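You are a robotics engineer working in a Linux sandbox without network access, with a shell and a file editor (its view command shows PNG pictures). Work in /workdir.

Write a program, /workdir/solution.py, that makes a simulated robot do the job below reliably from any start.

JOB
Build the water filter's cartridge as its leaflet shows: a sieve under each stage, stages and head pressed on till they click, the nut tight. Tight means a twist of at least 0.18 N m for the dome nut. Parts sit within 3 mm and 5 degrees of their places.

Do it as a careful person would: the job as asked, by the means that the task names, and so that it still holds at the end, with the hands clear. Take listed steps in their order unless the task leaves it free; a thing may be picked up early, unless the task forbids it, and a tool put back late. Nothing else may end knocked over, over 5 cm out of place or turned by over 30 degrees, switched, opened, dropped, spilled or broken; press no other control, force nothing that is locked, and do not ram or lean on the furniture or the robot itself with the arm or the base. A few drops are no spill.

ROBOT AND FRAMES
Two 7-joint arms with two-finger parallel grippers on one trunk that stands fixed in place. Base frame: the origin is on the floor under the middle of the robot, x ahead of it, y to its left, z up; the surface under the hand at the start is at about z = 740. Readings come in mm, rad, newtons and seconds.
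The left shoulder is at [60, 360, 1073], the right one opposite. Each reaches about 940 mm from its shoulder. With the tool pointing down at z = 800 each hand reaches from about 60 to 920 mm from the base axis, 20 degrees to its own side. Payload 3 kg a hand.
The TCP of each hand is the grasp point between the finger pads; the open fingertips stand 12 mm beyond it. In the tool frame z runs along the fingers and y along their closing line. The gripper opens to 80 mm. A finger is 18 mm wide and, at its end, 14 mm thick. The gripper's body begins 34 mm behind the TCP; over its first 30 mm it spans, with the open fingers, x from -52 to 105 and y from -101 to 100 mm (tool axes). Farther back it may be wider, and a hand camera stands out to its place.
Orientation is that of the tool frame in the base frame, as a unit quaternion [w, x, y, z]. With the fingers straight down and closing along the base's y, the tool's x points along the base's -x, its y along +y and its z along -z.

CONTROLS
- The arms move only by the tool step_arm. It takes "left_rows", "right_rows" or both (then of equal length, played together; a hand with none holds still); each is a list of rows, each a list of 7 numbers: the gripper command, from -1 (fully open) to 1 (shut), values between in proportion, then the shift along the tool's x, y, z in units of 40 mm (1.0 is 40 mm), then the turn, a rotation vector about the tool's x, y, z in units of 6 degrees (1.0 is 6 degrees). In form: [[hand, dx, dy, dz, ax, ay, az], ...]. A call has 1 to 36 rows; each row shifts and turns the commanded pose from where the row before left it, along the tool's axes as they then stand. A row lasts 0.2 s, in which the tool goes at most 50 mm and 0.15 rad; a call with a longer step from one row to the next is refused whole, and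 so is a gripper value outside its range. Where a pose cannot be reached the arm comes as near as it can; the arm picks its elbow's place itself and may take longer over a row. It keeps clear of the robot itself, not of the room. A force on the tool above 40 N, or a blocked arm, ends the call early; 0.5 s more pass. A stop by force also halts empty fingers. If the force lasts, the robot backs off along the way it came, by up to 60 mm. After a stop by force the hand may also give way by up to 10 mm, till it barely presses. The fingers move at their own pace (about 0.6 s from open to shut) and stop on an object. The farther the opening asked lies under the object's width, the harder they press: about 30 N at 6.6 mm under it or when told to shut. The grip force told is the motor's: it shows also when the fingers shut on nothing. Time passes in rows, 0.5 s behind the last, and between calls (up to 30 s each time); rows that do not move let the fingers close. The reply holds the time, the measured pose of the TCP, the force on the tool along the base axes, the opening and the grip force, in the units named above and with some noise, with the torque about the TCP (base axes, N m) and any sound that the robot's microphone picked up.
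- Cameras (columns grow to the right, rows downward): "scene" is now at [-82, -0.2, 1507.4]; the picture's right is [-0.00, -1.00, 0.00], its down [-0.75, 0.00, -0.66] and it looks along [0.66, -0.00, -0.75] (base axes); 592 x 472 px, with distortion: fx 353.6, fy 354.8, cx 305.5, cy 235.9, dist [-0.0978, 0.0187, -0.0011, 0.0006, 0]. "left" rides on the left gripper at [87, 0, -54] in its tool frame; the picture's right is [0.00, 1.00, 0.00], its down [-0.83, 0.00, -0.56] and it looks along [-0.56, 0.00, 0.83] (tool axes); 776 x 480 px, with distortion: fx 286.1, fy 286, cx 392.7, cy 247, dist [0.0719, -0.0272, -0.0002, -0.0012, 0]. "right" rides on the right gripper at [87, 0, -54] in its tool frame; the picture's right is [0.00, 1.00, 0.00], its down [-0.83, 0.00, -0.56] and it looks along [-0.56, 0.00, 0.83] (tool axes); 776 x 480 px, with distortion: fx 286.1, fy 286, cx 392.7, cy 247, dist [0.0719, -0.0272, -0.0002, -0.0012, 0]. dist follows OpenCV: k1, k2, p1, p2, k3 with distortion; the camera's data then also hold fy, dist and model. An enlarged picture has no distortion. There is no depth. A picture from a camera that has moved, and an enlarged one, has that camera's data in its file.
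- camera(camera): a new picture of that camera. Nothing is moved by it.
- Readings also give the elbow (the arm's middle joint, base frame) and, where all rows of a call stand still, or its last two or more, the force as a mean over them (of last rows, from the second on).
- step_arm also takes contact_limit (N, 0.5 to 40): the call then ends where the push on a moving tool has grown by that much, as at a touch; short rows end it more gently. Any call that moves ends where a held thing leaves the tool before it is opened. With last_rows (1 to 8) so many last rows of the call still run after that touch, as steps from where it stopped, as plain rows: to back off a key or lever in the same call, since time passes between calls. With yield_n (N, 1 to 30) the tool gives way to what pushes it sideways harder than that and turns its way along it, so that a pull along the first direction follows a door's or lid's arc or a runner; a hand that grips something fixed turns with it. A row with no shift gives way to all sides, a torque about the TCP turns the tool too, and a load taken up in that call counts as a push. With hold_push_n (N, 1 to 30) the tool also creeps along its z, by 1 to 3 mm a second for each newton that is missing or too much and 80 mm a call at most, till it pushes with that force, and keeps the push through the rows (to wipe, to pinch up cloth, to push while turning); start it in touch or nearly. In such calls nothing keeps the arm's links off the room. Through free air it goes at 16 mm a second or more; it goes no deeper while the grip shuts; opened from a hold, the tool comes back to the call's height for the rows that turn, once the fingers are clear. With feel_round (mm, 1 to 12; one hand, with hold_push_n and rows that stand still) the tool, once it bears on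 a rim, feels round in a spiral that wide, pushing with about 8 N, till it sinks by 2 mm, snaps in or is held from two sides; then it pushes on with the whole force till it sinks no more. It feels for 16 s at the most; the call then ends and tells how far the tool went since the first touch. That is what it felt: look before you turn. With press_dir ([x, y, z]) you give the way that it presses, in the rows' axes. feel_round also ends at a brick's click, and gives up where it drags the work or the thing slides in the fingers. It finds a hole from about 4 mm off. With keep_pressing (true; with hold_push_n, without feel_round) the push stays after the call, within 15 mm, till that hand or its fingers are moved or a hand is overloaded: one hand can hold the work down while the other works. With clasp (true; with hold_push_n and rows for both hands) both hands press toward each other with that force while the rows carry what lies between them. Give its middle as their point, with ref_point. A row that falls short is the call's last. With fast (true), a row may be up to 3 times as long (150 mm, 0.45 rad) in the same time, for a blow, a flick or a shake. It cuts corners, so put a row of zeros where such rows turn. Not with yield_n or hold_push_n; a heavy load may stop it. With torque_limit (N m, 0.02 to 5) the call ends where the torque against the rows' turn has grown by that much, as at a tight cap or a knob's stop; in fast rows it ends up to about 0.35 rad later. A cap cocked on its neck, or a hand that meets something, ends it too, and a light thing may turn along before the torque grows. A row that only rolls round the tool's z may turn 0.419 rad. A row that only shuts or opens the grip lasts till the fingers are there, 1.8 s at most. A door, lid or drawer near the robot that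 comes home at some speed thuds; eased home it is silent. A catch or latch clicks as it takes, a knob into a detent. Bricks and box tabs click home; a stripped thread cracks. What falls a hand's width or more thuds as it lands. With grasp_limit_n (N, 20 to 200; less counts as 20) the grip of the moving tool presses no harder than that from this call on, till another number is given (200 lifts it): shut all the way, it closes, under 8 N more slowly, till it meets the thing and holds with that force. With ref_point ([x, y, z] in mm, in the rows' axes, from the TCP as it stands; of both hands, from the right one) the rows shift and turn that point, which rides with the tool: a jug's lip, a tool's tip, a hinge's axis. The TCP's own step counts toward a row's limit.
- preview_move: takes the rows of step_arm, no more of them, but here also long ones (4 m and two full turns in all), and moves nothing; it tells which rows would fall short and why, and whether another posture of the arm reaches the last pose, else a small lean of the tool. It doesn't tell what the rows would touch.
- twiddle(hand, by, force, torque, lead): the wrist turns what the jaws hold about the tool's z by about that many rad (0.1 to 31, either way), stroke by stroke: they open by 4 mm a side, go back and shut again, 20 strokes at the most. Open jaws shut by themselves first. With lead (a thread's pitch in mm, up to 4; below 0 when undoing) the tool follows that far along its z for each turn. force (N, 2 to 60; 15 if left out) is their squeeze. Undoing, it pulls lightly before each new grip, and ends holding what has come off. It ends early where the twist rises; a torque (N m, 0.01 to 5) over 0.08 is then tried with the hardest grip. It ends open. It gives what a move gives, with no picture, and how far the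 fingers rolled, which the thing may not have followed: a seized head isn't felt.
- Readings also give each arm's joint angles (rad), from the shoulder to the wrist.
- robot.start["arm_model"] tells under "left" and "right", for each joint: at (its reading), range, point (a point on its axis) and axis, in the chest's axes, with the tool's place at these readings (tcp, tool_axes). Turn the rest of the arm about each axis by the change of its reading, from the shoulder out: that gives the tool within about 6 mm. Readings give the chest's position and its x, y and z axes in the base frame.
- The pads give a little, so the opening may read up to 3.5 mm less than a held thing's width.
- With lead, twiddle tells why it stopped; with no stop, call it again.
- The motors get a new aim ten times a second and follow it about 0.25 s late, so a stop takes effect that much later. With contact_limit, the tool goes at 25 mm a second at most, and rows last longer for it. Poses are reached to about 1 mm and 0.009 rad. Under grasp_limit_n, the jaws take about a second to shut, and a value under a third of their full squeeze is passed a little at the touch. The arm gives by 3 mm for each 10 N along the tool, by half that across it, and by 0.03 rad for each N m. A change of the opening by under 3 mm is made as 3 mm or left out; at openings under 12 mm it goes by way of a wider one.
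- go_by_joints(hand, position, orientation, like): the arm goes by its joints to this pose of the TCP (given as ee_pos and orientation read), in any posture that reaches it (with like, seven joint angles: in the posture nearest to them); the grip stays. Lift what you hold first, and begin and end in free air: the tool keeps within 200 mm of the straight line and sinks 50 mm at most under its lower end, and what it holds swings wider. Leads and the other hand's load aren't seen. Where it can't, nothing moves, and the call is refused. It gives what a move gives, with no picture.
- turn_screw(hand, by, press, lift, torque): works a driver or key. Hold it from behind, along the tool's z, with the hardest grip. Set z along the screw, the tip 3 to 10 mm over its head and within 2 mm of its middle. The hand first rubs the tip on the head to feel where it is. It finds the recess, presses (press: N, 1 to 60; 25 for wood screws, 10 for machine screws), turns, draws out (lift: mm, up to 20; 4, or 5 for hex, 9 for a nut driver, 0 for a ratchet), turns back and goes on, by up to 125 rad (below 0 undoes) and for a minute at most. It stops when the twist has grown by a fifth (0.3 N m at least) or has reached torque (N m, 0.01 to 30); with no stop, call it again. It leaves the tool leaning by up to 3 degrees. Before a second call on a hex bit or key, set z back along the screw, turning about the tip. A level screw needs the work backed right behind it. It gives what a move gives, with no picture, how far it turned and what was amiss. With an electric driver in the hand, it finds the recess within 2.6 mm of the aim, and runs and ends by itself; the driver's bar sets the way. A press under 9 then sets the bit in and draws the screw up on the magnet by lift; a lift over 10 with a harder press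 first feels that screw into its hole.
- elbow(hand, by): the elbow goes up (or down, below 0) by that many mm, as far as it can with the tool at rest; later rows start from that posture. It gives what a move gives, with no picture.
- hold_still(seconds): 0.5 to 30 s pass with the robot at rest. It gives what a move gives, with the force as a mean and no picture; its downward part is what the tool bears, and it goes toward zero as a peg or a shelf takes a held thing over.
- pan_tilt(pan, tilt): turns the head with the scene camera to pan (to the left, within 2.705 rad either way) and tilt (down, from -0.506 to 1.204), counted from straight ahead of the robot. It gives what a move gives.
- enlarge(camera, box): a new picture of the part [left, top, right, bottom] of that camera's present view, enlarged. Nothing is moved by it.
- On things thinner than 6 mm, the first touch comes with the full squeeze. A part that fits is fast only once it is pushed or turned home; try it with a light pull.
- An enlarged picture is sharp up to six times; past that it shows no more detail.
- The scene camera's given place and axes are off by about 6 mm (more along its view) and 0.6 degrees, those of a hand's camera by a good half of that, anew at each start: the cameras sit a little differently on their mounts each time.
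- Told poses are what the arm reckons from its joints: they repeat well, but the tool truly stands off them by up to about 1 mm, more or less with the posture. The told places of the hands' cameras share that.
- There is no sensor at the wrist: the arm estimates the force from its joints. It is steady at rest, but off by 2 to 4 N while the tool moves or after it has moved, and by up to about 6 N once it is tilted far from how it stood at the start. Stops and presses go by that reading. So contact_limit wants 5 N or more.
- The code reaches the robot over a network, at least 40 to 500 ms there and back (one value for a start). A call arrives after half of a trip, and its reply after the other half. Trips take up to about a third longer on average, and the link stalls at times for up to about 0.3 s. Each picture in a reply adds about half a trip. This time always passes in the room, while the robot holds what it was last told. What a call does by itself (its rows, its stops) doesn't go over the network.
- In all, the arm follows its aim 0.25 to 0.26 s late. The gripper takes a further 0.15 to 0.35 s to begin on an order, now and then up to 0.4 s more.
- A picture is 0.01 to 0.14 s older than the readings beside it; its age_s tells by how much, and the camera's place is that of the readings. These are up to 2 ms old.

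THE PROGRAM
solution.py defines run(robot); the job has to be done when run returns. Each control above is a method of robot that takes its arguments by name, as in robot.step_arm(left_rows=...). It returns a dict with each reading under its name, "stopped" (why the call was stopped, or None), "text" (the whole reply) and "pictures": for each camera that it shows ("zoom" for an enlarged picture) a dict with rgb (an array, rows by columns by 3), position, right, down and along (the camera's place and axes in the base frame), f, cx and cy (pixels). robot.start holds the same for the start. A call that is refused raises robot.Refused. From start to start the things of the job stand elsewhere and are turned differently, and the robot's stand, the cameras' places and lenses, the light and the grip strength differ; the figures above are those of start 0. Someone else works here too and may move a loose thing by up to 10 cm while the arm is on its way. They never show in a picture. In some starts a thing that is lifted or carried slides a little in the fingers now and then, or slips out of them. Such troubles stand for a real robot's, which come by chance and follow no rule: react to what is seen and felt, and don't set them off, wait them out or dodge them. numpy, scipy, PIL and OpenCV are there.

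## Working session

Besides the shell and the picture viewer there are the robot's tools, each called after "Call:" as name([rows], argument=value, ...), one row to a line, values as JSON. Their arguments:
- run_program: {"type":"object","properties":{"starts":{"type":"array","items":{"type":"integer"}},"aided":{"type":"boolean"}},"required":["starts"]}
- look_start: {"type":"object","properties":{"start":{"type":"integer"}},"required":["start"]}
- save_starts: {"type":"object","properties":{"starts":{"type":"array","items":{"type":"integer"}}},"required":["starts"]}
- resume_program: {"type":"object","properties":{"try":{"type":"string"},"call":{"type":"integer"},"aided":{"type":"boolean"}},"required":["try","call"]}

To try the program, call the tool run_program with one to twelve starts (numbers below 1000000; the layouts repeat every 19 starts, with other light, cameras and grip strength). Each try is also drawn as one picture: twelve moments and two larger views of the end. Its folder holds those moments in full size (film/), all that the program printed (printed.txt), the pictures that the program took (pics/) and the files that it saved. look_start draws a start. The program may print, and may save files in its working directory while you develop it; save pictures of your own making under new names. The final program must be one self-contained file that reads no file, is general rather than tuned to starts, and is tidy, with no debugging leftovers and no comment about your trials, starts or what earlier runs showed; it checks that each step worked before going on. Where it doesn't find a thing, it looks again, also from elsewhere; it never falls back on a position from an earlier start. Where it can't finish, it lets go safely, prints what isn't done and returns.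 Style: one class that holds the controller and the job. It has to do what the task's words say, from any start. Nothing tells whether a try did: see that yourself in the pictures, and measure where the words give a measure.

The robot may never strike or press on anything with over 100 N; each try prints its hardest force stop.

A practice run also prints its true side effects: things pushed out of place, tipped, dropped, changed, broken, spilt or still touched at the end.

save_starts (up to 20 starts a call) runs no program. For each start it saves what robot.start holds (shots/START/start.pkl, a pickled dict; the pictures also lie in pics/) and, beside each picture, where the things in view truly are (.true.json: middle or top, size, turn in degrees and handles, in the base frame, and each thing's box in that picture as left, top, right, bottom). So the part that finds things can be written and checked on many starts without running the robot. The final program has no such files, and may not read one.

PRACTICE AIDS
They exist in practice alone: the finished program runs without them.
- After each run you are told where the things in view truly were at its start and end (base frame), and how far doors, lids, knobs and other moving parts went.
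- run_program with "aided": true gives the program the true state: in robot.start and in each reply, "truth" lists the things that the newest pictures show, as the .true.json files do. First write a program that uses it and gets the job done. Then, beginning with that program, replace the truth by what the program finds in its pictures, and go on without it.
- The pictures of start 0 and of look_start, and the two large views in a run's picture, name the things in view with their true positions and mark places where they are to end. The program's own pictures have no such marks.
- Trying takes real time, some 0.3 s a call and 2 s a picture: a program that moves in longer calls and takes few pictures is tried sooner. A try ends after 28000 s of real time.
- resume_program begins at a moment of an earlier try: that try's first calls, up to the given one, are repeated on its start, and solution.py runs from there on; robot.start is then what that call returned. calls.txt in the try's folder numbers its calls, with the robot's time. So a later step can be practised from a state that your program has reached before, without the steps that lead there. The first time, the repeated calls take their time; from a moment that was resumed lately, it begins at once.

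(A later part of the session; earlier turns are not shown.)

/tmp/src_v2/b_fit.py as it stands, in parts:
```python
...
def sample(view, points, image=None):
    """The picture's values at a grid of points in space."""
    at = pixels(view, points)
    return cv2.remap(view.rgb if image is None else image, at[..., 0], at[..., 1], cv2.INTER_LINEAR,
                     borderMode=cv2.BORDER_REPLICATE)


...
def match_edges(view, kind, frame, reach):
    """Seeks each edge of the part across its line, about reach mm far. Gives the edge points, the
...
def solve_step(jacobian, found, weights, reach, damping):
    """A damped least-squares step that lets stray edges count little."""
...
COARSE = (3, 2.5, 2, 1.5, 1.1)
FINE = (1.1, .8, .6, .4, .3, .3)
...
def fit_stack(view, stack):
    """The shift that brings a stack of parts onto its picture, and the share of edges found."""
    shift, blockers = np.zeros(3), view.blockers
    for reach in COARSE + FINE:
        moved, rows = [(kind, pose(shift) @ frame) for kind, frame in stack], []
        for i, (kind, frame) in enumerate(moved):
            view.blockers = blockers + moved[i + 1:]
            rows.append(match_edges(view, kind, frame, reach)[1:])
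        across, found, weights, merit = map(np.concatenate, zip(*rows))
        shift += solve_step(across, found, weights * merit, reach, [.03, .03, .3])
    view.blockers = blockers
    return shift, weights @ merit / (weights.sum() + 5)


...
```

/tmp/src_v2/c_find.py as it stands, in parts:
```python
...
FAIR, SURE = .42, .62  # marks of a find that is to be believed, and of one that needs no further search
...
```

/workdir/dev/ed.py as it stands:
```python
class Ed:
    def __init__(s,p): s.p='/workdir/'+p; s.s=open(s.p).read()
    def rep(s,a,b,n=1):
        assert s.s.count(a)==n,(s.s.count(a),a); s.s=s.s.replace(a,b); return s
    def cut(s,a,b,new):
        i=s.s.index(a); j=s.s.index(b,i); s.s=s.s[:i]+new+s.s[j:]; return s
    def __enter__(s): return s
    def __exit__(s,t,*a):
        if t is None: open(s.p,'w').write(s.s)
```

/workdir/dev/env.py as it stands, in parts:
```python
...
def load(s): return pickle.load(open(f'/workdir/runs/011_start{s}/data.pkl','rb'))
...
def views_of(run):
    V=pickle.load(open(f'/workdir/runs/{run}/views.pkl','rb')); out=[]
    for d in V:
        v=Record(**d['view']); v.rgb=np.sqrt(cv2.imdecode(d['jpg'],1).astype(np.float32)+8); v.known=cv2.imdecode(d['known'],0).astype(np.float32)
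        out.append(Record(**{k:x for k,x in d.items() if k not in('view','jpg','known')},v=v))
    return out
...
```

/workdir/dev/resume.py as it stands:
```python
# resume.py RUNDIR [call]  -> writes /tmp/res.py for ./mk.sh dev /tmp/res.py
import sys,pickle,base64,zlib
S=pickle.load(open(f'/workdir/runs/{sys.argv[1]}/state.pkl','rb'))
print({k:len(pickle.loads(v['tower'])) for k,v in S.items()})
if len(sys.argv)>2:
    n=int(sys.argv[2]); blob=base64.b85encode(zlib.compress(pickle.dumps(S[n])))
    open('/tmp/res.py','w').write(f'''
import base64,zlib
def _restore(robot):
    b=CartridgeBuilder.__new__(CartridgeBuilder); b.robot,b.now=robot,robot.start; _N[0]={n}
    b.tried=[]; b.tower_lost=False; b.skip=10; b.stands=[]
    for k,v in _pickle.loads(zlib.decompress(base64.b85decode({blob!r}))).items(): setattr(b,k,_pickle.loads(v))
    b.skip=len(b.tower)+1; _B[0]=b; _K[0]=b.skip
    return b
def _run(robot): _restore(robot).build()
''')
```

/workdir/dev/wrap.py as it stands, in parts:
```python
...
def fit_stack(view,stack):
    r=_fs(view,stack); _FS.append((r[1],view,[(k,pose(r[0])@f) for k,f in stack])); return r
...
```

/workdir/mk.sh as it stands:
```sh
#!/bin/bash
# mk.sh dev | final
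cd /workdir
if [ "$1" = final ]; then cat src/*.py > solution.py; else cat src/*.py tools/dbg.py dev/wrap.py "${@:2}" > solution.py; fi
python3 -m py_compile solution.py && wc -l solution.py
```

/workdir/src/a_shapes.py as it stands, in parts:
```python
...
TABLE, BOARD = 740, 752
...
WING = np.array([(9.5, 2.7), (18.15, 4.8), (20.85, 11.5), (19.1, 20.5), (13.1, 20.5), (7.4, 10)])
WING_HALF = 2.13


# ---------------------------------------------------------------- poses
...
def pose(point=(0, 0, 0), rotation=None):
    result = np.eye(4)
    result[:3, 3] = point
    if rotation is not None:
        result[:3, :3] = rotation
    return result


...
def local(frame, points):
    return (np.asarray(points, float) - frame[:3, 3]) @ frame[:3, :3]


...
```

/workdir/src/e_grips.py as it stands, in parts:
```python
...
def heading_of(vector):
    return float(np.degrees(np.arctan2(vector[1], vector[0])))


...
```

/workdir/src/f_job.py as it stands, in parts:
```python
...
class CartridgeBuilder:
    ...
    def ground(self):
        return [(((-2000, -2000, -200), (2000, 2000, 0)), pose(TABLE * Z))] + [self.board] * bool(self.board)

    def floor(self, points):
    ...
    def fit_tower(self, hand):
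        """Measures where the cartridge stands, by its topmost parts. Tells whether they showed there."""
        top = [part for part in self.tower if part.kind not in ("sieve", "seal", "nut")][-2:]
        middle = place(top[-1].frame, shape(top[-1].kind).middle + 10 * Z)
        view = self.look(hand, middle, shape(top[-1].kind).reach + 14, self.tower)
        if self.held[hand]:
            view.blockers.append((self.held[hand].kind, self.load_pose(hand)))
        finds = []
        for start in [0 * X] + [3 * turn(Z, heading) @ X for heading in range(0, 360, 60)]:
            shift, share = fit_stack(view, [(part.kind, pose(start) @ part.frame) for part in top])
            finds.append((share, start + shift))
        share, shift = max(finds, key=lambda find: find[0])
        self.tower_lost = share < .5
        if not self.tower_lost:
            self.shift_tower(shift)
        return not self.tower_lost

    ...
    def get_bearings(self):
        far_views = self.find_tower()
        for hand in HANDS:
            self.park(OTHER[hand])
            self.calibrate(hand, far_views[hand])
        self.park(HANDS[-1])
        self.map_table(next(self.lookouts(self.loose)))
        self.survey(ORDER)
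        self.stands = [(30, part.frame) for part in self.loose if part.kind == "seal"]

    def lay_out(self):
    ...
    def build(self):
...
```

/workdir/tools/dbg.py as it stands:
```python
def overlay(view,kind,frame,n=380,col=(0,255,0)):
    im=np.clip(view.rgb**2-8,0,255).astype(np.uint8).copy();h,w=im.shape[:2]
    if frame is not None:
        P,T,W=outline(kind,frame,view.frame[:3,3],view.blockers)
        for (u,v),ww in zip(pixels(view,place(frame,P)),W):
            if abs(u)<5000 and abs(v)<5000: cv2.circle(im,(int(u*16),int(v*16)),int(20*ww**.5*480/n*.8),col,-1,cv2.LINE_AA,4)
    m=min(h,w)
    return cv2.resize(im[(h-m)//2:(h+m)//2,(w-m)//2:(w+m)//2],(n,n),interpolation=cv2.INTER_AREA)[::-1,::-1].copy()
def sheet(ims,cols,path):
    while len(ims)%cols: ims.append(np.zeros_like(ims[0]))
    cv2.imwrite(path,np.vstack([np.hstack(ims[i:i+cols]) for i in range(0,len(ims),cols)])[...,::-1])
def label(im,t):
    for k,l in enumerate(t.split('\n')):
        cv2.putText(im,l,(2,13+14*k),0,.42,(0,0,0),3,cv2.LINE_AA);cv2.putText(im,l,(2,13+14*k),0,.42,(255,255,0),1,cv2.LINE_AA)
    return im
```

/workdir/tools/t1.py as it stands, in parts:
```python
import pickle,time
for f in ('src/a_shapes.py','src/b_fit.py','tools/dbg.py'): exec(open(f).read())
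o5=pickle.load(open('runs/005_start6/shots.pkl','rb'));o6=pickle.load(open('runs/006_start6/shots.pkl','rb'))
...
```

```bash
cd /workdir && cat > /tmp/t.py <<'E'
exec(open('/workdir/dev/env.py').read())
L=pickle.load(open('dev/layouts.pkl','rb'))
print(type(L), type(L[0]))
l=L[0]
print(l if not isinstance(l,dict) else {k:type(v) for k,v in l.items()})
E
OMP_NUM_THREADS=1 python3 /tmp/t.py | cut -c1-300 | head -30; sed -n 1,60p dev/sim.py
```

```text
<class 'dict'> <class 'tuple'>
([('sieve', array([[  0.63,  -0.78,   0.  , 528.  ],
       [  0.78,   0.63,   0.  , 190.  ],
       [  0.  ,   0.  ,   1.  , 752.  ],
       [  0.  ,   0.  ,   0.  ,   1.  ]])), ('sieve', array([[  0.1 ,   0.99,   0.  , 621.  ],
       [ -0.99,   0.1 ,   0.  , 235.  ],
       [  0.  ,   0.  ,   1.  , 752.  ],
       [  0.  ,   0.  ,   0.  ,   1.  ]])), ('sieve', array([[ -0.86,   0.52,   0.  , 418.  ],
       [ -0.52,  -0.86,   0.  , 145.  ],
       [  0.  ,   0.  ,   1.  , 740.  ],
       [  0.  ,   0.  ,   0.  ,   1.  ]])), ('sieve', array([[ -0.9 ,  -0.44,   0.  , 505.  ],
       [  0.44,  -0.9 ,   0.  , 289.  ],
       [  0.  ,   0.  ,   1.  , 752.  ],
       [  0.  ,   0.  ,   0.  ,   1.  ]])), ('seal', array([[   0.1 ,    0.99,    0.  ,  584.  ],
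       [  -0.99,    0.1 ,    0.  , -116.  ],
       [   0.  ,    0.  ,    1.  ,  759.5 ],
       [   0.  ,    0.  ,    0.  ,    1.  ]])), ('dome', array([[  -0.37,    0.93,    0.  ,  676.  ],
       [  -0.93,   -0.37,    0.  , -250.  ],
       [   0.  ,    0.  ,    1.  ,  752.  ],
       [   0.  ,    0.  ,    0.  ,    1.  ]])), ('clay stage', array([[  -0.88,    0.47,    0.  ,  759.  ],
       [  -0.47,   -0.88,    0.  , -339.  ],
       [   0.  ,    0.  ,    1.  ,  740.  ],
       [   0.  ,    0.  ,    0.  ,    1.  ]])), ('sand stage', array([[  0.91,  -0.42,   0.  , 783.  ],
       [  0.42,   0.91,   0.  ,  19.  ],
       [  0.  ,   0.  ,   1.  , 752.  ],
       [  0.  ,   0.  ,   0.  ,   1.  ]])), ('zeolite stage', array([[  -0.91,   -0.42,    0.  ,  737.  ],
       [   0.42,   -0.91,    0.  , -131.  ],
       [   0.  ,    0.  ,    1.  ,  752.  ],
       [   0.  ,    0.  ,    0.  ,    1.  ]])), ('carbon stage', array([[ -0.33,   0.95,   0.  , 642.  ],
       [ -0.95,  -0.33,   0.  , 329.  ],
# kinematic dry run of the whole job: sim.py [layouts] ; env SHAKE=n moves parts at random
exec(open('/workdir/dev/env.py').read())
import os
from copy import deepcopy
cv2.setNumThreads(1)
LAY=pickle.load(open('/workdir/dev/layouts.pkl','rb'))
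class Fake:
    class Refused(Exception): pass
    def __init__(s,n): s.start=pickle.load(open(f'/workdir/shots/{n}/start.pkl','rb'))
class Dry(CartridgeBuilder):
    def set(s,h,j):
        T=forward(s.arms[h],j)[0]; x,y,z,w=Rotation.from_matrix(T[:3,:3]).as_quat()
        s.now=dict(s.now,**{h+'_ee_pos':T[:3,3],h+'_orientation':[w,x,y,z],h+'_joint angles':j})
    def call(s,control,**k):
        assert control=='go_by_joints'; s.set(k['hand'],np.array(k['like'])); s.note('gbj')
    def note(s,t):
        if t=='gbj': s.gbj+=1; return
        s.notes.append(t)
        if len(s.notes)>s.budget or ('no hand' in t and s.notes.count(t)>1): raise TimeoutError
    def move(s,h,*stops,stride=40,bend=.14,**lim):
        if len(stops)==1 and stride==1.5 and not lim: return False
        poses=path([s.aim[h],*stops],25,.14); arm=s.arms[h]
        tr=follow(arm,s.joints(h),poses)
        if not tr: s.note(f'!short({[x.name for x in __import__("traceback").extract_stack()][-3]})'); return True
        s.set(h,tr[-1]); s.aim[h]=poses[-1]; s.rows+=len(poses)
        s.now[h+'_grip_width']=s.opening[h] or s.shut[h]
        return False
    def grip(s,h,o):
        if o==0: s.shut[h]=s.next_width
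        super().grip(h,o)
    def plan(s,part,resorts=RESORTS):
        t=time.time(); p=super().plan(part,resorts); s.last=p; s.took=time.time()-t
        if p: s.next_width=p.grip.width if part.kind!='seal' else 34
        return p
    def hold_head(s,h): s.next_width=57; super().hold_head(h); s.next_width=19
    def sink(s,h,depth,force,stride=2):
        if s.held[h]: depth=min(depth,s.above(h,s.seat(s.held[h].kind)[0])); s.clicks+=force>25
        else: depth=min(depth,s.aim[h][2,3]-s.seat('seal')[0][2,3]-15)
        s.move(h,raised(s.aim[h],-depth))
    def inspect(s,h,part):
        cam=s.cameras[h]; cam.frame=s.tool(h)@cam.at; m=place(part.frame,shape(part.kind).middle); at=pixels(cam,m)
        if not(np.all(at>20) and np.all(at<cam.size-20)): s.note('!unseen')
        hull=place(part.frame,shape(part.kind).hull); gap=np.min(hull[:,2]-s.floor(hull))
        if part.kind!='seal' and gap>.5: part.frame=raised(part.frame,-gap)
    def set_down(s,h):
        part=s.held[h]; s.drop=None; super().set_down(h); F=s.drop
        if angle(F[:3,2],Z)>{'nut':46,'head':50,'sieve':78}.get(part.kind,45):
            tilt={'nut':124,'head':113,'sieve':150}.get(part.kind,90); ax=unit(np.cross(Z,F[:3,2])); m=place(F,shape(part.kind).middle)
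            R=turn(ax,tilt-angle(F[:3,2],Z))@F[:3,:3]; F=pose(m-R@shape(part.kind).middle,R); hull=place(F,shape(part.kind).hull)
            part.frame=raised(F,-np.min(hull[:,2]-s.floor(hull))); s.note('lies')
    def let_go(s,h,o):
        if s.held[h]: s.drop=s.load_pose(h)
        super().let_go(h,o)
    def see_load(s,h): pass
    def fit_tower(s,h): s.tower_lost=False; return True
    def is_seated(s,h,k): return True
    def overview(s,w): return []
    def drop_gone(s,v): pass
    def survey(s,n):
        for k,F in s.parts:
```

```bash
cd /workdir && cat > /tmp/t.py <<'E'
exec(open('/workdir/dev/env.py').read())
L=pickle.load(open('dev/layouts.pkl','rb'))
for n,l in L.items():
    P=dict(l[0]); c=P['cage'] if 'cage' in P else None
    rest=l[1:]
    if n==0: print([type(x) for x in rest])
    B=[x for x in rest if isinstance(x,np.ndarray)][0]
    print(n,local(B,P['seal'][:3,3]).round(0),round(heading_of(B[:3,0])),round(heading_of(P['seal'][:3,0])),end=' | ')
print()
def fs2(view, stack):
    shift, blockers = np.zeros(3), view.blockers
    for reach in COARSE + FINE:
        moved, rows = [(kind, pose(shift) @ frame) for kind, frame in stack], []
        for i, (kind, frame) in enumerate(moved):
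            view.blockers = blockers + moved[:i]+moved[i + 1:]
            rows.append(match_edges(view, kind, frame, reach)[1:])
        across, found, weights, merit = map(np.concatenate, zip(*rows))
        shift += solve_step(across, found, weights * merit, reach, [.03, .03, .3])
    view.blockers = blockers
    return shift, weights @ merit / (weights.sum() + 5)
for run in ('013_start20','020_start20','021_start20'):
    for d in views_of(run):
        if d.tag=='tower':
            a=fit_stack(d.v,d.stack); b=fs2(d.v,d.stack)
            print(run[:3],d.n,[k for k,_ in d.stack],a[0].round(1),round(a[1],2),'|',b[0].round(1),round(b[1],2))
E
OMP_NUM_THREADS=1 python3 /tmp/t.py | cut -c1-900 | head -60
```

```text
[<class 'numpy.ndarray'>, <class 'list'>]
0 [ -85. -135.    8.] 6 -84 | 1 [ -85. -135.    8.] -5 -95 | 2 [ -84. -136.    8.] 3 -87 | 3 [ -86. -135.    8.] 3 -87 | 4 [ -87. -134.    8.] -4 -94 | 5 [ -85. -134.    8.] -1 -91 | 6 [ -85. -135.    8.] -2 -92 | 7 [ -84. -135.    8.] 5 -85 | 8 [ -87. -134.    8.] 4 -86 | 9 [ -85. -135.    8.] -5 -95 | 10 [ -85. -135.    8.] 0 -90 | 11 [ -84. -135.    8.] 2 -88 | 12 [ -84. -136.    8.] -6 -96 | 13 [ -84. -136.    8.] -6 -96 | 14 [ -86. -135.    8.] -1 -91 | 15 [ -85. -136.    8.] 7 -83 | 16 [ -85. -135.    8.] -1 -91 | 17 [ -84. -135.    8.] 4 -86 | 18 [ -85. -135.    8.] -6 -96 | 
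013 36 ['cage'] [-0.  0.  0.] 0.68 | [-0.  0.  0.] 0.68
013 40 ['cage'] [ 0.  0. -0.] 0.64 | [ 0.  0. -0.] 0.64
013 43 ['cage', 'clay stage'] [-0.  0.  0.] 0.83 | [ 0. -0. -0.] 0.84
013 47 ['cage', 'clay stage'] [0.  0.  0.1] 0.75 | [0.  0.  0.1] 0.76
013 50 ['clay stage', 'sand stage'] [-0. -0.  0.] 0.84 | [-0. -0.  0.] 0.85
013 54 ['clay stage', 'sand stage'] [-0.  0.  0.] 0.78 | [-0.  0.  0.] 0.78
013 59 ['sand stage', 'zeolite stage'] [-0.1 -0.   0. ] 0.76 | [-0.1 -0.   0. ] 0.76
013 63 ['sand stage', 'zeolite stage'] [ 0.1  0.1 -0.2] 0.76 | [ 0.1  0.1 -0.2] 0.76
013 67 ['sand stage', 'zeolite stage'] [-0.   0.   0.1] 0.83 | [-0.   0.   0.1] 0.83
013 70 ['zeolite stage', 'carbon stage'] [ 0.  0. -0.] 0.79 | [ 0.  0. -0.] 0.79
020 1 ['carbon stage', 'head'] [ 0.  -0.   0.1] 0.68 | [ 0.  -0.   0.1] 0.68
020 5 ['carbon stage', 'head'] [0. 0. 0.] 0.71 | [0. 0. 0.] 0.71
020 8 ['carbon stage', 'head'] [0. 0. 0.] 0.7 | [0. 0. 0.] 0.7
020 11 ['head', 'dome'] [ 0.  -0.  -0.1] 0.65 | [ 0.  -0.  -0.1] 0.66
020 15 ['head', 'dome'] [ 0.  -0.  -0.1] 0.65 | [ 0.  -0.  -0.1] 0.66
020 19 ['head', 'dome'] [ 0.1  0.  -0.1] 0.66 | [ 0.1  0.  -0.1] 0.67
020 23 ['head', 'dome'] [ 0.1  0.  -0.1] 0.65 | [ 0.1  0.  -0.1] 0.66
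020 27 ['head', 'dome'] [ 0.1  0.  -0.1] 0.65 | [ 0.1  0.  -0.1] 0.66
020 31 ['head', 'dome'] [ 0.   0.  -0.1] 0.65 | [ 0.  -0.  -0.1] 0.67
020 35 ['head', 'dome'] [ 0.  -0.  -0.1] 0.66 | [ 0.  -0.  -0.1] 0.67
021 4 ['head', 'dome'] [-0.2  0.2 -0.3] 0.47 | [ 0.1 -0.2  0.2] 0.58
021 7 ['head', 'dome'] [-0. -0.  0.] 0.58 | [-0. -0.  0.] 0.59
021 15 ['head', 'dome'] [-0.2  0.4 -0.4] 0.48 | [ 0.4 -0.5  0.6] 0.58
021 18 ['head', 'dome'] [ 0.  0. -0.] 0.59 | [ 0.   0.  -0.1] 0.59
021 23 ['head', 'dome'] [-0.1  0.1 -0.2] 0.49 | [-0.  0. -0.] 0.57
021 27 ['head', 'dome'] [-0.  0. -0.] 0.57 | [ 0. -0. -0.] 0.57
021 31 ['head', 'dome'] [ 0.  -0.1  0.1] 0.48 | [ 0. -0. -0.] 0.55
021 34 ['head', 'dome'] [ 0.  0. -0.] 0.59 | [ 0.   0.1 -0.1] 0.59
```

```bash
cd /workdir && cat > /tmp/e.py <<'E'
exec(open('/workdir/dev/ed.py').read())
with Ed('src/b_fit.py') as e:
    e.rep("view.blockers = blockers + moved[i + 1:]","view.blockers = blockers + moved[:i] + moved[i + 1:]")
with Ed('src/f_job.py') as e:
    e.rep("self.tower_lost = share < .5","self.tower_lost = share < FAIR")
    e.rep("""        return [(((-2000, -2000, -200), (2000, 2000, 0)), pose(TABLE * Z))] + [self.board] * bool(self.board)
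""","""        table = ((-2000, -2000, -200), (2000, 2000, 0)), pose(TABLE * Z)
        return [table, self.board, *self.stands] if self.board else [table]
""")
    e.rep("""        self.stands = [(30, part.frame) for part in self.loose if part.kind == "seal"]
""","""        self.stands = [(SEAL_STAND, pose(part.frame[:3, 3], self.board[1][:3, :3]))
                       for part in self.loose if part.kind == "seal"]
""")
with Ed('src/a_shapes.py') as e:
    e.rep("WING_HALF = 2.13\n","WING_HALF = 2.13\nSEAL_STAND = (-13, -13, -8), (13, 13, 0)  # the two small blocks of the board that the seal lies on\n")
E
python3 /tmp/e.py; cat > /tmp/t.py <<'E'
exec(open('/workdir/dev/env.py').read())
V=[d for d in views_of('021_start20') if d.n in (14,28)]
ims=[]
for d in V:
    x,y=np.mgrid[520:620:.25,-270:-170:.25]; P=np.stack([x,y,0*x+759.5],-1)
    im=np.clip(sample(d.v,P)**2-8,0,255).astype(np.uint8)[...,::-1].copy()
    for g in range(0,400,40): im[g,::4]=255; im[::4,g]=255
    ims.append(im)
cv2.imwrite('/tmp/a.png',np.hstack(ims))
E
OMP_NUM_THREADS=1 python3 /tmp/t.py
```

```text
(no output)
```

View /tmp/a.png

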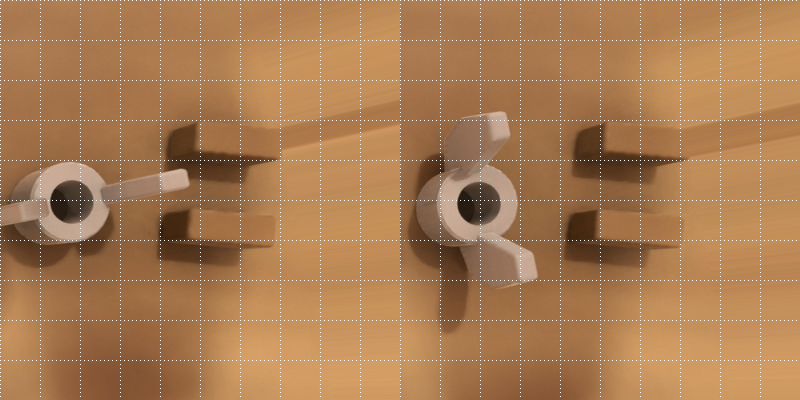

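```bash
cd /workdir && sed -i 's/SEAL_STAND = (-13, -13, -8), (13, 13, 0)/SEAL_STAND = (-15, -11, -8), (15, 11, 0)/' src/a_shapes.py && cat > /tmp/t2.py <<'E'
def _run(robot):
    b=_restore(robot); b.stands=[(SEAL_STAND,pose([567,-212,759.5],b.board[1][:3,:3]))]; b.build()
E
python3 dev/resume.py 020_start20 314 && ./mk.sh dev /tmp/res.py /tmp/t2.py
```

```text
{296: 11, 314: 12, 415: 12}
1790 solution.py
```

Call:
resume_program(try="020_start20", call=314)

```text
start 20: the program ran to its end; ended at 1157 s after 301 calls; force stops 0; side effects: none; picture: runs/022_start20/film.png
truly, at the start (base frame, mm): sieve disc middle [669.0, 40.0, 758.0], turned -95.0 degrees; sieve disc middle [671.0, 125.0, 758.0], turned -95.0 degrees; sieve disc middle [549.0, 99.0, 758.0], turned -109.0 degrees; sieve disc middle [617.0, 197.0, 758.0], turned -169.0 degrees; rubber seal middle [567.0, -212.0, 762.0], turned -95.0 degrees; ceramic dome middle [743.0, -238.0, 774.0], turned 90.0 degrees; clay bead stage middle [668.0, -459.0, 763.0], turned -131.0 degrees; sand stage middle [785.0, -110.0, 775.0], turned -171.0 degrees; zeolite stage middle [766.0, -348.0, 775.0], turned -173.0 degrees; carbon stage middle [743.0, 196.0, 775.0], turned -59.0 degrees; cartridge head middle [652.0, -210.0, 793.0], turned -95.0 degrees; dome nut middle [747.0, -454.0, 750.0], turned 163.0 degrees; mineral stone cage middle [663.0, -85.0, 784.0], turned -95.0 degrees; filter cartridge leaflet middle [921.0, -333.0, 873.0], turned -94.0 degrees; filter parts board middle [663.0, -85.0, 750.0], turned -95.0 degrees
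truly, at the end (base frame, mm): rubber seal middle [660.0, -84.0, 974.0], turned -96.0 degrees; ceramic dome middle [661.0, -84.0, 999.0], turned 60.0 degrees; clay bead stage middle [661.0, -84.0, 829.0], turned -92.0 degrees; sand stage middle [661.0, -84.0, 864.0], turned -178.0 degrees; zeolite stage middle [661.0, -84.0, 899.0], turned -153.0 degrees; carbon stage middle [661.0, -84.0, 934.0], turned -87.0 degrees; cartridge head middle [661.0, -84.0, 988.0], turned -121.0 degrees; dome nut middle [661.0, -84.0, 1032.0], turned -89.0 degrees
Setback: there is no clear way for the right arm.
Setback: there is no clear way for the right arm.
Setback: the nut does not show on the stud.
Setback: the nut does not show on the stud.
Setback: the nut does not show on the stud.
Setback: the left arm was stopped on its way.
Setback: the nut does not show on the stud.
Setback: the nut does not show on the stud.
Setback: the nut does not show on the stud.
Setback: the left arm was stopped on its way.
Not done: tightening the nut
```

```bash
cd /workdir && grep -n "" runs/022_start20/log.txt | cut -c1-170 | sed -n '22,175p'
```

```text
22:[647s c334]     step r 1  [ 412.6 -257.9  792.1] F [ 1.4 -0.3  2.5] Mz 0.17 0.16 w 40.6 0  
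23:[649s c335]     step r 8 {'contact_limit': 9} [ 412.3 -257.6  757.3] F [ 0.5 -0.4  2. ] Mz 0.15 0.21 w 40.6 0  
24:[650s c336]     step r 1  [ 412.2 -257.7  757.3] F [ 0.5 -0.3  1.9] Mz 0.16 0.21 w 18.5 32  
25:[652s c337]     step r 5  [ 412.5 -258.   806.9] F [ 0.6 -0.9 -0.1] Mz 0.15 0.06 w 18.5 32  
26:[652s c337] !! start_nut there is no clear way for the right arm
27:[654s c338]     step r 3  [ 412.5 -258.1  831.7] F [-0.5 -0.3  0.1] Mz 0.1 -0.05 w 18.5 32  
28:[654s c338] set_down right
29:[655s c339]     step r 2  [ 413.3 -256.7  799.7] F [ 0.7 -0.8  1.8] Mz 0.08 0.08 w 18.5 32  
30:[657s c340]     step r 9 {'contact_limit': 7} [ 413.  -256.6  760.2] F [-0.1  0.   2.3] Mz 0.09 0.2 w 18.5 32  
31:[658s c341]     step r 1  [ 413.  -256.6  760.3] F [0.  0.  2.4] Mz 0.08 0.2 w 32.7 0  
32:[660s c342]     step r 5  [ 413.9 -256.5  819.8] F [ 1.8 -0.3  0.1] Mz 0.07 0.17 w 32.7 0  
33:[660s c343]   seek#3 inspect nut mark 0.75 score 1370 at [ 416.8 -255.6  740.6] tilt 0.7 vs guess [ 0.3 -1.1 -2.9]
34:[665s c344]     step r 8  [ 401.6 -451.8 1103.7] F [-0.1 -0.5  0.5] Mz 0.11 0.18 w 32.7 0  
35:[665s c344] start_nut nut
36:[665s c346] pick nut
37:[665s c346]  plan nut ('right', 'w', 19, 'open', 41, 'lean', 0, 'slope', 0, 'heading', 17, 'tilt', None, 'spare', 0) 0.1s
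38:[667s c347]     step r 8  [ 413.6 -258.1  818.2] F [-1.  -1.1  1.3] Mz -0.03 0.3 w 40.6 0  
39:[667s c348]   seek#4 inspect nut mark 0.74 score 1420 at [ 417.1 -255.4  740.3] tilt 0.5 vs guess [ 0.3  0.2 -0.2]
40:[671s c349]     step r 1  [ 413.4 -257.8  792.6] F [ 0.2 -0.5  1.2] Mz -0.02 0.13 w 40.6 0  
41:[673s c350]     step r 8 {'contact_limit': 9} [ 413.5 -257.8  757.3] F [-0.8 -0.8  1.3] Mz 0.06 0.3 w 40.6 0  
42:[674s c351]     step r 1  [ 413.5 -257.8  757.3] F [-0.6 -0.8  1.4] Mz 0.07 0.3 w 18.5 32  
43:[676s c352]     step r 5  [ 413.4 -258.   807.3] F [ 1.  -0.5 -0.5] Mz -0.01 0.16 w 18.5 32  
44:[679s c353]     step r 14  [ 658.   -87.  1092.4] F [ 0.4 -1.  -0.2] Mz 0.04 0.12 w 18.5 32  
45:[685s c354]     step l 23  [628.8 -17.7 966.9] F [ 0.1 -0.8  1.5] Mz 0.15 0.17 w 79.9 0  
46:[685s c355]  tower#5 dome [660.7 -84.  977.1] 0.57
47:[687s c356]     step l 1  [638.6 -39.1 966. ] F [-0.8 -1.4  0.1] Mz 0.25 0.05 w 79.9 0  
48:[690s c357]     step l 11 {'contact_limit': 9} [658.4 -84.4 964.2] F [ 0.5 -1.9  0. ] Mz 0.12 0.07 w 79.9 0  
49:[691s c358]     step l 1  [660.4 -84.5 964.4] F [ 0.5 -2.4  0. ] Mz 0.22 0.07 w 79.9 0  
50:[692s c359]     step l 1  [660.6 -83.6 964.6] F [ 1.2 -2.3 -0.6] Mz 0.09 0.07 w 79.9 0  
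51:[693s c360]     step l 1  [660.5 -83.6 964.7] F [ 1.1 -2.4 -0.6] Mz 0.09 0.07 w 56.8 32  
52:[693s c361]  tower#6 dome [660.4 -84.6 976.4] 0.7
53:[693s c362]   conf#7 see_load nut mark 0.70 at [ 654.8  -82.8 1074. ] tilt 1.4 vs guess [-0.4  0.5 -0.9] 1
54:[693s c362]  load [-5.   0.1 17.8] axis [0.01, 0.002, -1.0]
55:[696s c363]     step r 2  [ 661.8  -89.2 1062.2] F [-0.9 -0.5  0.8] Mz 0.09 0.19 w 18.5 32  
56:[697s c364]     step r 5 {'contact_limit': 7} [ 661.4  -89.2 1049.4] F [ 0.3 -0.4  2.5] Mz 0.09 0.16 w 18.5 32  
57:[698s c365]     step r 1  [ 662.5  -89.3 1049.6] F [ 0.5 -0.5  1.6] Mz 0.1 0.14 w 18.5 32  
58:[699s c366]     step r 7 {'contact_limit': 6} [ 662.9  -88.4 1047.7] F [ 0.1 -0.5  2. ] Mz 0.13 0.29 w 18.5 32  stopped in row 4 (right hand): touch
59:[702s c367]     step r 13 {'torque_limit': 0.37} [ 657.6  -79.7 1047.3] F [6.2 1.  1. ] Mz 0.29 0.26 w 18.2 32  
60:[704s c368]     step r 4  [ 656.1  -80.9 1051.9] F [-0.2 -0.2  0.3] Mz 0.26 0.11 w 18.2 32  
61:[705s c369]     step r 3  [ 656.9  -81.1 1077.1] F [ 0.3 -0.3 -0.6] Mz 0.29 0.0 w 18.2 32  
62:[705s c369] !! start_nut there is no clear way for the right arm
63:[706s c370]     step r 3  [ 656.4  -80.7 1102. ] F [-0.2  0.5 -0.2] Mz 0.31 0.26 w 18.2 32  
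64:[706s c370] set_down right
65:[740s c371]     step r 22  [441.8 -74.4 800.4] F [0.2 0.1 1.9] Mz 0.35 0.24 w 18.2 32  
66:[742s c372]     step r 9 {'contact_limit': 7} [440.9 -73.8 760.6] F [ 0.6 -0.6  2. ] Mz 0.35 0.03 w 18.2 32  
67:[744s c373]     step r 1  [440.9 -73.7 760.6] F [ 0.5 -0.4  2.1] Mz 0.35 0.03 w 32.0 0  
68:[745s c374]     step r 5  [441.5 -74.3 820.9] F [0.1 0.9 0.5] Mz 0.39 0.12 w 32.0 0  
69:[745s c375]   seek#8 inspect nut mark 0.74 score 1251 at [447.3 -76.2 740.5] tilt 0.3 vs guess [ 1.8 -1.8 -2.2]
70:[751s c376]     step r 11  [ 401.5 -451.4 1103.7] F [-0.4  0.7 -0.3] Mz 0.27 0.02 w 32.0 0  
71:[752s c377]     go_by_joints None
72:[753s c378]     step l 1  [660.3 -83.8 964.5] F [-1.2 -0.7 -0.7] Mz 0.39 0.17 w 78.5 0  
73:[754s c379]     step l 4  [636.2 -28.8 967.8] F [-0.2 -1.6 -0.6] Mz 0.15 0.12 w 78.5 0  
74:[760s c380]     step l 23  [ 400.4  450.1 1105. ] F [-1.  -0.6  0.7] Mz 0.02 0.18 w 78.5 0  
75:[760s c380] start_nut nut
76:[760s c382] pick nut
77:[760s c382]  plan nut ('right', 'w', 19, 'open', 41, 'lean', 0, 'slope', 0, 'heading', -22, 'tilt', None, 'spare', 0) 0.1s
78:[763s c383]     step r 11  [447.5 -77.2 812.8] F [-0.2 -1.5  1.4] Mz 0.01 0.08 w 40.9 0  
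79:[763s c384]   seek#9 inspect nut mark 0.74 score 1429 at [447.2 -75.8 740.4] tilt 0.3 vs guess [-0.2  0.4 -0. ]
80:[767s c385]     step r 1  [448.7 -76.  788. ] F [ 0.  -0.2  1.4] Mz 0.08 0.18 w 40.9 0  
81:[769s c386]     step r 8 {'contact_limit': 9} [448.7 -76.3 752.8] F [-0.7  0.6  2.2] Mz 0.05 0.19 w 40.9 0  
82:[770s c387]     step r 1  [448.7 -76.4 752.8] F [-0.5  0.6  2.3] Mz 0.04 0.18 w 18.8 32  
83:[772s c388]     step r 5  [447.8 -76.8 803.2] F [ 0.9 -0.6 -0.2] Mz 0.03 0.17 w 18.8 32  
84:[779s c389]     step r 31  [ 663.4  -85.6 1086.1] F [-0.6  0.   1. ] Mz 0.11 0.08 w 18.8 32  
85:[784s c390]     step l 23  [627.2 -16.4 966.7] F [-1.7 -1.8  0.6] Mz 0.51 -0.03 w 78.5 0  
86:[784s c391]  tower#10 dome [660.5 -84.1 977.2] 0.6
87:[786s c392]     step l 1  [637.5 -38.8 967.2] F [-0.8 -3.3  1.5] Mz 0.38 0.01 w 78.5 0  
88:[789s c393]     step l 11 {'contact_limit': 9} [657.6 -84.2 965.1] F [-1.7 -1.4 -0.1] Mz 0.39 0.14 w 78.5 0  
89:[790s c394]     step l 1  [659.6 -84.7 964.6] F [-2.9 -0.4 -0.1] Mz 0.47 0.15 w 78.5 0  
90:[790s c395]     step l 1  [660.7 -83.7 964.7] F [-2.  -1.2  0.1] Mz 0.38 0.15 w 78.5 0  
91:[791s c396]     step l 1  [660.7 -83.8 964.7] F [-2.  -1.2  0.1] Mz 0.4 0.14 w 78.5 0  
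92:[793s c397]     step l 1  [660.6 -84.4 964.7] F [-3.  -0.6 -0.1] Mz 0.55 0.15 w 56.8 32  
93:[793s c398]  tower#11 dome [660.9 -84.9 976.3] 0.74
94:[793s c399]   conf#12 see_load nut mark 0.71 at [ 663.8  -86.5 1072.7] tilt 0.8 vs guess [-0.1  0.3 -0.7] 1
95:[793s c399]  load [ 0.9  0.  13.4] axis [-0.001, -0.004, -1.0]
96:[795s c400]     step r 2  [ 661.9  -85.2 1055.9] F [ 0.7 -0.6  1.8] Mz 0.54 0.24 w 18.8 32  
97:[796s c401]     step r 4 {'contact_limit': 7} [ 662.1  -85.3 1044.3] F [ 0.1 -0.2  1.7] Mz 0.54 0.09 w 18.8 32  
98:[797s c402]     step r 1  [ 660.5  -84.8 1044.1] F [0.4 0.  1.2] Mz 0.56 -0.09 w 18.8 32  
99:[798s c403]     step r 1  [ 660.7  -83.8 1044.3] F [ 0.  -0.3  0.9] Mz 0.51 0.05 w 18.8 32  
100:[800s c404]     step r 7 {'contact_limit': 6} [ 660.9  -83.9 1041.7] F [-0.7 -0.9  1.8] Mz 0.26 0.15 w 18.5 32  stopped in row 7 (right hand): touch
101:[803s c405]     step r 13 {'torque_limit': 0.37} [ 662.7  -86.  1041.2] F [-4.5  3.1  2.8] Mz 0.33 0.03 w 18.5 32  
102:[804s c406]     step r 4  [ 662.5  -86.5 1041.3] F [-2.4  3.  -5.7] Mz 0.21 0.07 w 18.5 32  
103:[805s c407]     step r 1  [ 662.5  -86.5 1041.2] F [-3.5  3.5  1.5] Mz 0.32 0.07 w 18.5 32  
104:[807s c408]     step r 1  [ 661.7  -85.8 1041. ] F [ 1.1 -0.1  0.4] Mz 0.35 0.12 w 51.5 0  
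105:[807s c408] DONE start_nut nut
106:[807s c408] tighten
107:[807s c409]   conf#13 see_nut nut mark 0.55 at [ 661.4  -84.9 1028.2] tilt 0.2 vs guess [0.5 0.  0.4] 21
108:[807s c409]  nut above seat 6.72
109:[812s c410]     step r 11  [ 662.7  -86.  1041.6] F [ 0.6 -0.2  0.7] Mz 0.29 0.09 w 51.5 0  
110:[813s c411]     step r 1  [ 661.8  -86.1 1041.7] F [-1.9 -1.1  0.9] Mz 0.31 0.1 w 18.5 32  
111:[817s c412]     step r 11 {'torque_limit': 0.37} [ 661.8  -84.4 1040.8] F [-2.9  3.1  2.6] Mz 0.44 0.2 w 17.8 32  
112:[819s c413]     step r 1  [ 661.9  -84.5 1040.7] F [-0.7  0.   0.9] Mz 0.4 0.17 w 51.8 0  
113:[819s c414]   conf#14 see_nut nut mark 0.65 at [ 661.3  -84.8 1027.6] tilt 0.0 vs guess [ 0.4  0.2 -0.6] 22
114:[819s c414]  nut above seat 6.08
115:[822s c415]     step r 13  [ 662.6  -86.2 1039.6] F [0.  0.4 1.4] Mz 0.35 0.14 w 51.8 0  
116:[824s c416]     step r 1  [ 662.4  -86.  1040.5] F [-1.1  0.5  0.9] Mz 0.36 0.32 w 18.8 32  
117:[827s c417]     step r 11 {'torque_limit': 0.37} [ 661.   -83.4 1039.7] F [-3.8  3.1  2.4] Mz 0.3 0.23 w 18.8 32  
118:[828s c418]     step r 1  [ 661.5  -83.3 1039.6] F [-0.2 -0.2  0.9] Mz 0.27 0.25 w 51.8 0  
119:[828s c419]   conf#15 see_nut nut mark 0.74 at [ 661.3  -84.7 1027. ] tilt 0.0 vs guess [ 0.5  0.2 -0.5] 0
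120:[828s c419]  nut above seat 5.56
121:[832s c420]     step r 13  [ 662.9  -85.9 1039.4] F [ 0.4 -0.2  0.5] Mz 0.23 0.13 w 51.8 0  
122:[833s c421]     step r 1  [ 662.4  -86.4 1039.5] F [ 0.2 -0.8  1. ] Mz 0.2 -0.06 w 18.8 32  
123:[834s c422]     step r 11 {'torque_limit': 0.37} [ 661.   -86.  1039.3] F [ 0.3 -0.3  1.4] Mz 0.24 0.07 w 18.8 32  stopped in row 3 (right hand): the torque grew by t
124:[835s c423]     step r 1 {'torque_limit': 0.37} [ 661.   -86.2 1039.3] F [0.6 0.7 1.1] Mz 0.22 0.13 w 18.8 32  
125:[836s c424]     step r 1 {'torque_limit': 0.37} [ 660.7  -86.1 1039.2] F [-0.5  1.   1. ] Mz 0.19 0.15 w 18.8 31  
126:[836s c425]     step r 1 {'torque_limit': 0.37} [ 660.5  -85.9 1039.2] F [-0.4  0.2  1.3] Mz 0.19 -0.02 w 18.8 32  
127:[837s c426]     step r 1 {'torque_limit': 0.37} [ 660.2  -85.8 1039.2] F [-0.7  0.6  0.8] Mz 0.2 0.03 w 18.8 32  
128:[838s c427]     step r 1 {'torque_limit': 0.37} [ 660.1  -85.6 1039.2] F [-1.1  0.1  0.9] Mz 0.17 0.26 w 18.8 32  
129:[839s c428]     step r 1 {'torque_limit': 0.37} [ 660.   -85.4 1039.1] F [-0.7 -0.2  0.7] Mz 0.18 0.11 w 18.8 32  
130:[840s c429]     step r 1 {'torque_limit': 0.37} [ 660.2  -85.1 1039.1] F [-1.8 -0.6  1.5] Mz 0.22 0.22 w 18.8 32  
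131:[840s c430]     step r 1 {'torque_limit': 0.37} [ 660.2  -85.  1039.1] F [-3.8  0.4  1.4] Mz 0.23 0.16 w 18.8 32  
132:[841s c431]     step r 1 {'torque_limit': 0.37} [ 660.   -84.8 1039.1] F [-3.2  1.1  1.4] Mz 0.31 0.08 w 18.8 32  
133:[842s c432]     step r 1 {'torque_limit': 0.37} [ 660.1  -84.6 1039.1] F [-4.7  0.9  0.6] Mz 0.31 0.23 w 18.8 32  
134:[843s c433]     step r 1 {'torque_limit': 0.37} [ 660.3  -84.6 1038.8] F [-4.5  0.5  1.6] Mz 0.14 0.15 w 18.8 32  
135:[843s c434]     step r 1 {'torque_limit': 0.37} [ 660.   -84.7 1038.8] F [-3.2  1.7  1.4] Mz 0.17 0.15 w 18.8 32  
136:[844s c435]     step r 1 {'torque_limit': 0.37} [ 660.   -84.6 1038.8] F [-3.4  3.2  0.6] Mz 0.19 0.21 w 18.8 32  
137:[845s c436]     step r 1 {'torque_limit': 0.37} [ 660.   -84.3 1038.7] F [-2.5  3.   0.9] Mz 0.21 0.22 w 18.8 31  
138:[846s c437]     step r 1 {'torque_limit': 0.37} [ 660.1  -84.1 1038.7] F [-2.4  2.8  0.6] Mz 0.2 0.28 w 18.8 32  
139:[846s c438]     step r 1 {'torque_limit': 0.37} [ 660.3  -84.  1039. ] F [-1.9  1.8  1.2] Mz 0.21 0.04 w 18.8 32  
140:[847s c439]     step r 1 {'torque_limit': 0.37} [ 660.4  -83.7 1039. ] F [-1.7  1.9  1.1] Mz 0.19 0.18 w 18.8 32  
141:[848s c440]     step r 1 {'torque_limit': 0.37} [ 660.6  -83.6 1038.9] F [-2.8  3.   0.6] Mz 0.2 0.23 w 18.8 32  
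142:[848s c441]     step r 1 {'torque_limit': 0.37} [ 660.6  -83.  1038.6] F [-1.3  1.9  0.8] Mz 0.19 0.17 w 18.8 32  
143:[849s c442]     step r 1 {'torque_limit': 0.37} [ 660.9  -82.8 1038.6] F [-0.9  3.2 -0.7] Mz 0.25 0.13 w 18.8 32  
144:[850s c443]     step r 1 {'torque_limit': 0.37} [ 661.1  -82.7 1038.6] F [-2.2  3.   0. ] Mz 0.29 0.16 w 18.8 32  
145:[851s c444]     step r 1 {'torque_limit': 0.37} [ 661.1  -82.7 1038.5] F [-1.   1.8  0.1] Mz 0.32 0.06 w 18.8 32  
146:[852s c445]     step r 1 {'torque_limit': 0.37} [ 661.   -82.8 1038.5] F [1.4 4.4 0.3] Mz 0.41 0.08 w 18.8 32  
147:[854s c446]     step r 1  [ 661.   -82.5 1038.7] F [ 0.1 -0.3  0. ] Mz 0.34 -0.02 w 51.8 0  
148:[854s c447]   conf#16 see_nut nut mark 0.73 at [ 662.3  -84.3 1026.1] tilt 0.0 vs guess [ 1.4  0.6 -0.9] 0
149:[854s c447]  nut above seat 4.65
150:[857s c448]     step r 13  [ 662.  -85. 1040.] F [ 0.5 -0.8  1.3] Mz 0.29 0.09 w 51.8 0  
151:[858s c449]     step r 1  [ 662.2  -85.  1040.2] F [ 1.5 -0.3  1.1] Mz 0.21 0.19 w 18.8 32  
152:[861s c450]     step r 11 {'torque_limit': 0.37} [ 661.8  -84.  1039.6] F [-1.9  2.5  1.1] Mz 0.33 0.04 w 18.8 32  
153:[862s c451]     step r 1  [ 661.5  -85.1 1039.6] F [0.6 0.2 0.9] Mz 0.23 0.16 w 51.8 0  
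154:[862s c452]   conf#17 see_nut nut mark 0.75 at [ 662.3  -84.3 1025.5] tilt 0.0 vs guess [ 1.4  0.7 -0.7] 0
155:[862s c452]  nut above seat 3.99
156:[866s c453]     step r 13  [ 661.9  -84.9 1038.8] F [-0.6  0.5  1. ] Mz 0.36 0.12 w 51.8 0  
157:[867s c454]     step r 1  [ 662.2  -85.1 1039. ] F [0.7 1.2 0.8] Mz 0.24 0.31 w 18.8 32  
158:[870s c455]     step r 11 {'torque_limit': 0.37} [ 661.3  -84.1 1038.6] F [1.4 2.7 0.6] Mz 0.27 0.41 w 18.8 32  
159:[871s c456]     step r 1  [ 662.3  -85.1 1038.2] F [0.4 0.4 0.2] Mz 0.3 0.43 w 51.8 0  
160:[871s c457]   conf#18 see_nut nut mark 0.74 at [ 662.3  -84.3 1024.4] tilt 0.0 vs guess [ 1.4  0.6 -1. ] 0
161:[871s c457]  nut above seat 2.95
162:[875s c458]     step r 13  [ 662.3  -85.  1038.1] F [ 0.9 -0.4  0.5] Mz 0.32 0.22 w 51.8 0  
163:[876s c459]     step r 1  [ 662.4  -85.1 1037.9] F [ 1.5 -0.2  0.1] Mz 0.3 0.22 w 18.8 32  
164:[879s c460]     step r 11 {'torque_limit': 0.37} [ 661.8  -83.7 1037.3] F [-1.9  2.1  3.5] Mz 0.4 0.2 w 18.8 32  
165:[880s c461]     step r 1  [ 661.5  -84.9 1036.7] F [0.1 0.9 2.1] Mz 0.34 0.16 w 51.8 0  
166:[880s c462]   conf#19 see_nut nut mark 0.77 at [ 662.   -84.4 1023.7] tilt 0.0 vs guess [ 1.2  0.5 -0.7] 0
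167:[880s c462]  nut above seat 2.24
168:[884s c463]     step r 13  [ 661.8  -84.9 1036.6] F [0.  0.4 1.5] Mz 0.31 0.18 w 51.8 0  
169:[885s c464]     step r 1  [ 662.3  -85.2 1036.4] F [0.5 0.4 1.3] Mz 0.35 0.24 w 18.8 32  
170:[891s c465]     step r 27 {'torque_limit': 0.37} [ 661.6  -83.7 1035.9] F [-2.2  3.1  0.7] Mz 0.38 0.11 w 18.8 32  
171:[892s c466]     step r 1  [ 662.3  -84.7 1036.7] F [-0.3  0.5  0.7] Mz 0.36 0.17 w 51.8 0  
172:[892s c467]   conf#20 see_nut nut mark 0.75 at [ 662.1  -84.4 1023.4] tilt 0.0 vs guess [ 1.2  0.5 -0.3] 1
173:[892s c467]  nut above seat 1.95
174:[896s c468]     step r 13  [ 662.1  -84.5 1037.8] F [ 0.6 -0.4  1. ] Mz 0.25 0.15 w 51.8 0  
175:[898s c469]     step r 1  [ 662.3  -84.6 1037.7] F [ 1.  -0.3  1. ] Mz 0.3 0.13 w 18.8 32  
```

View /workdir/runs/022_start20/sheet0.jpg

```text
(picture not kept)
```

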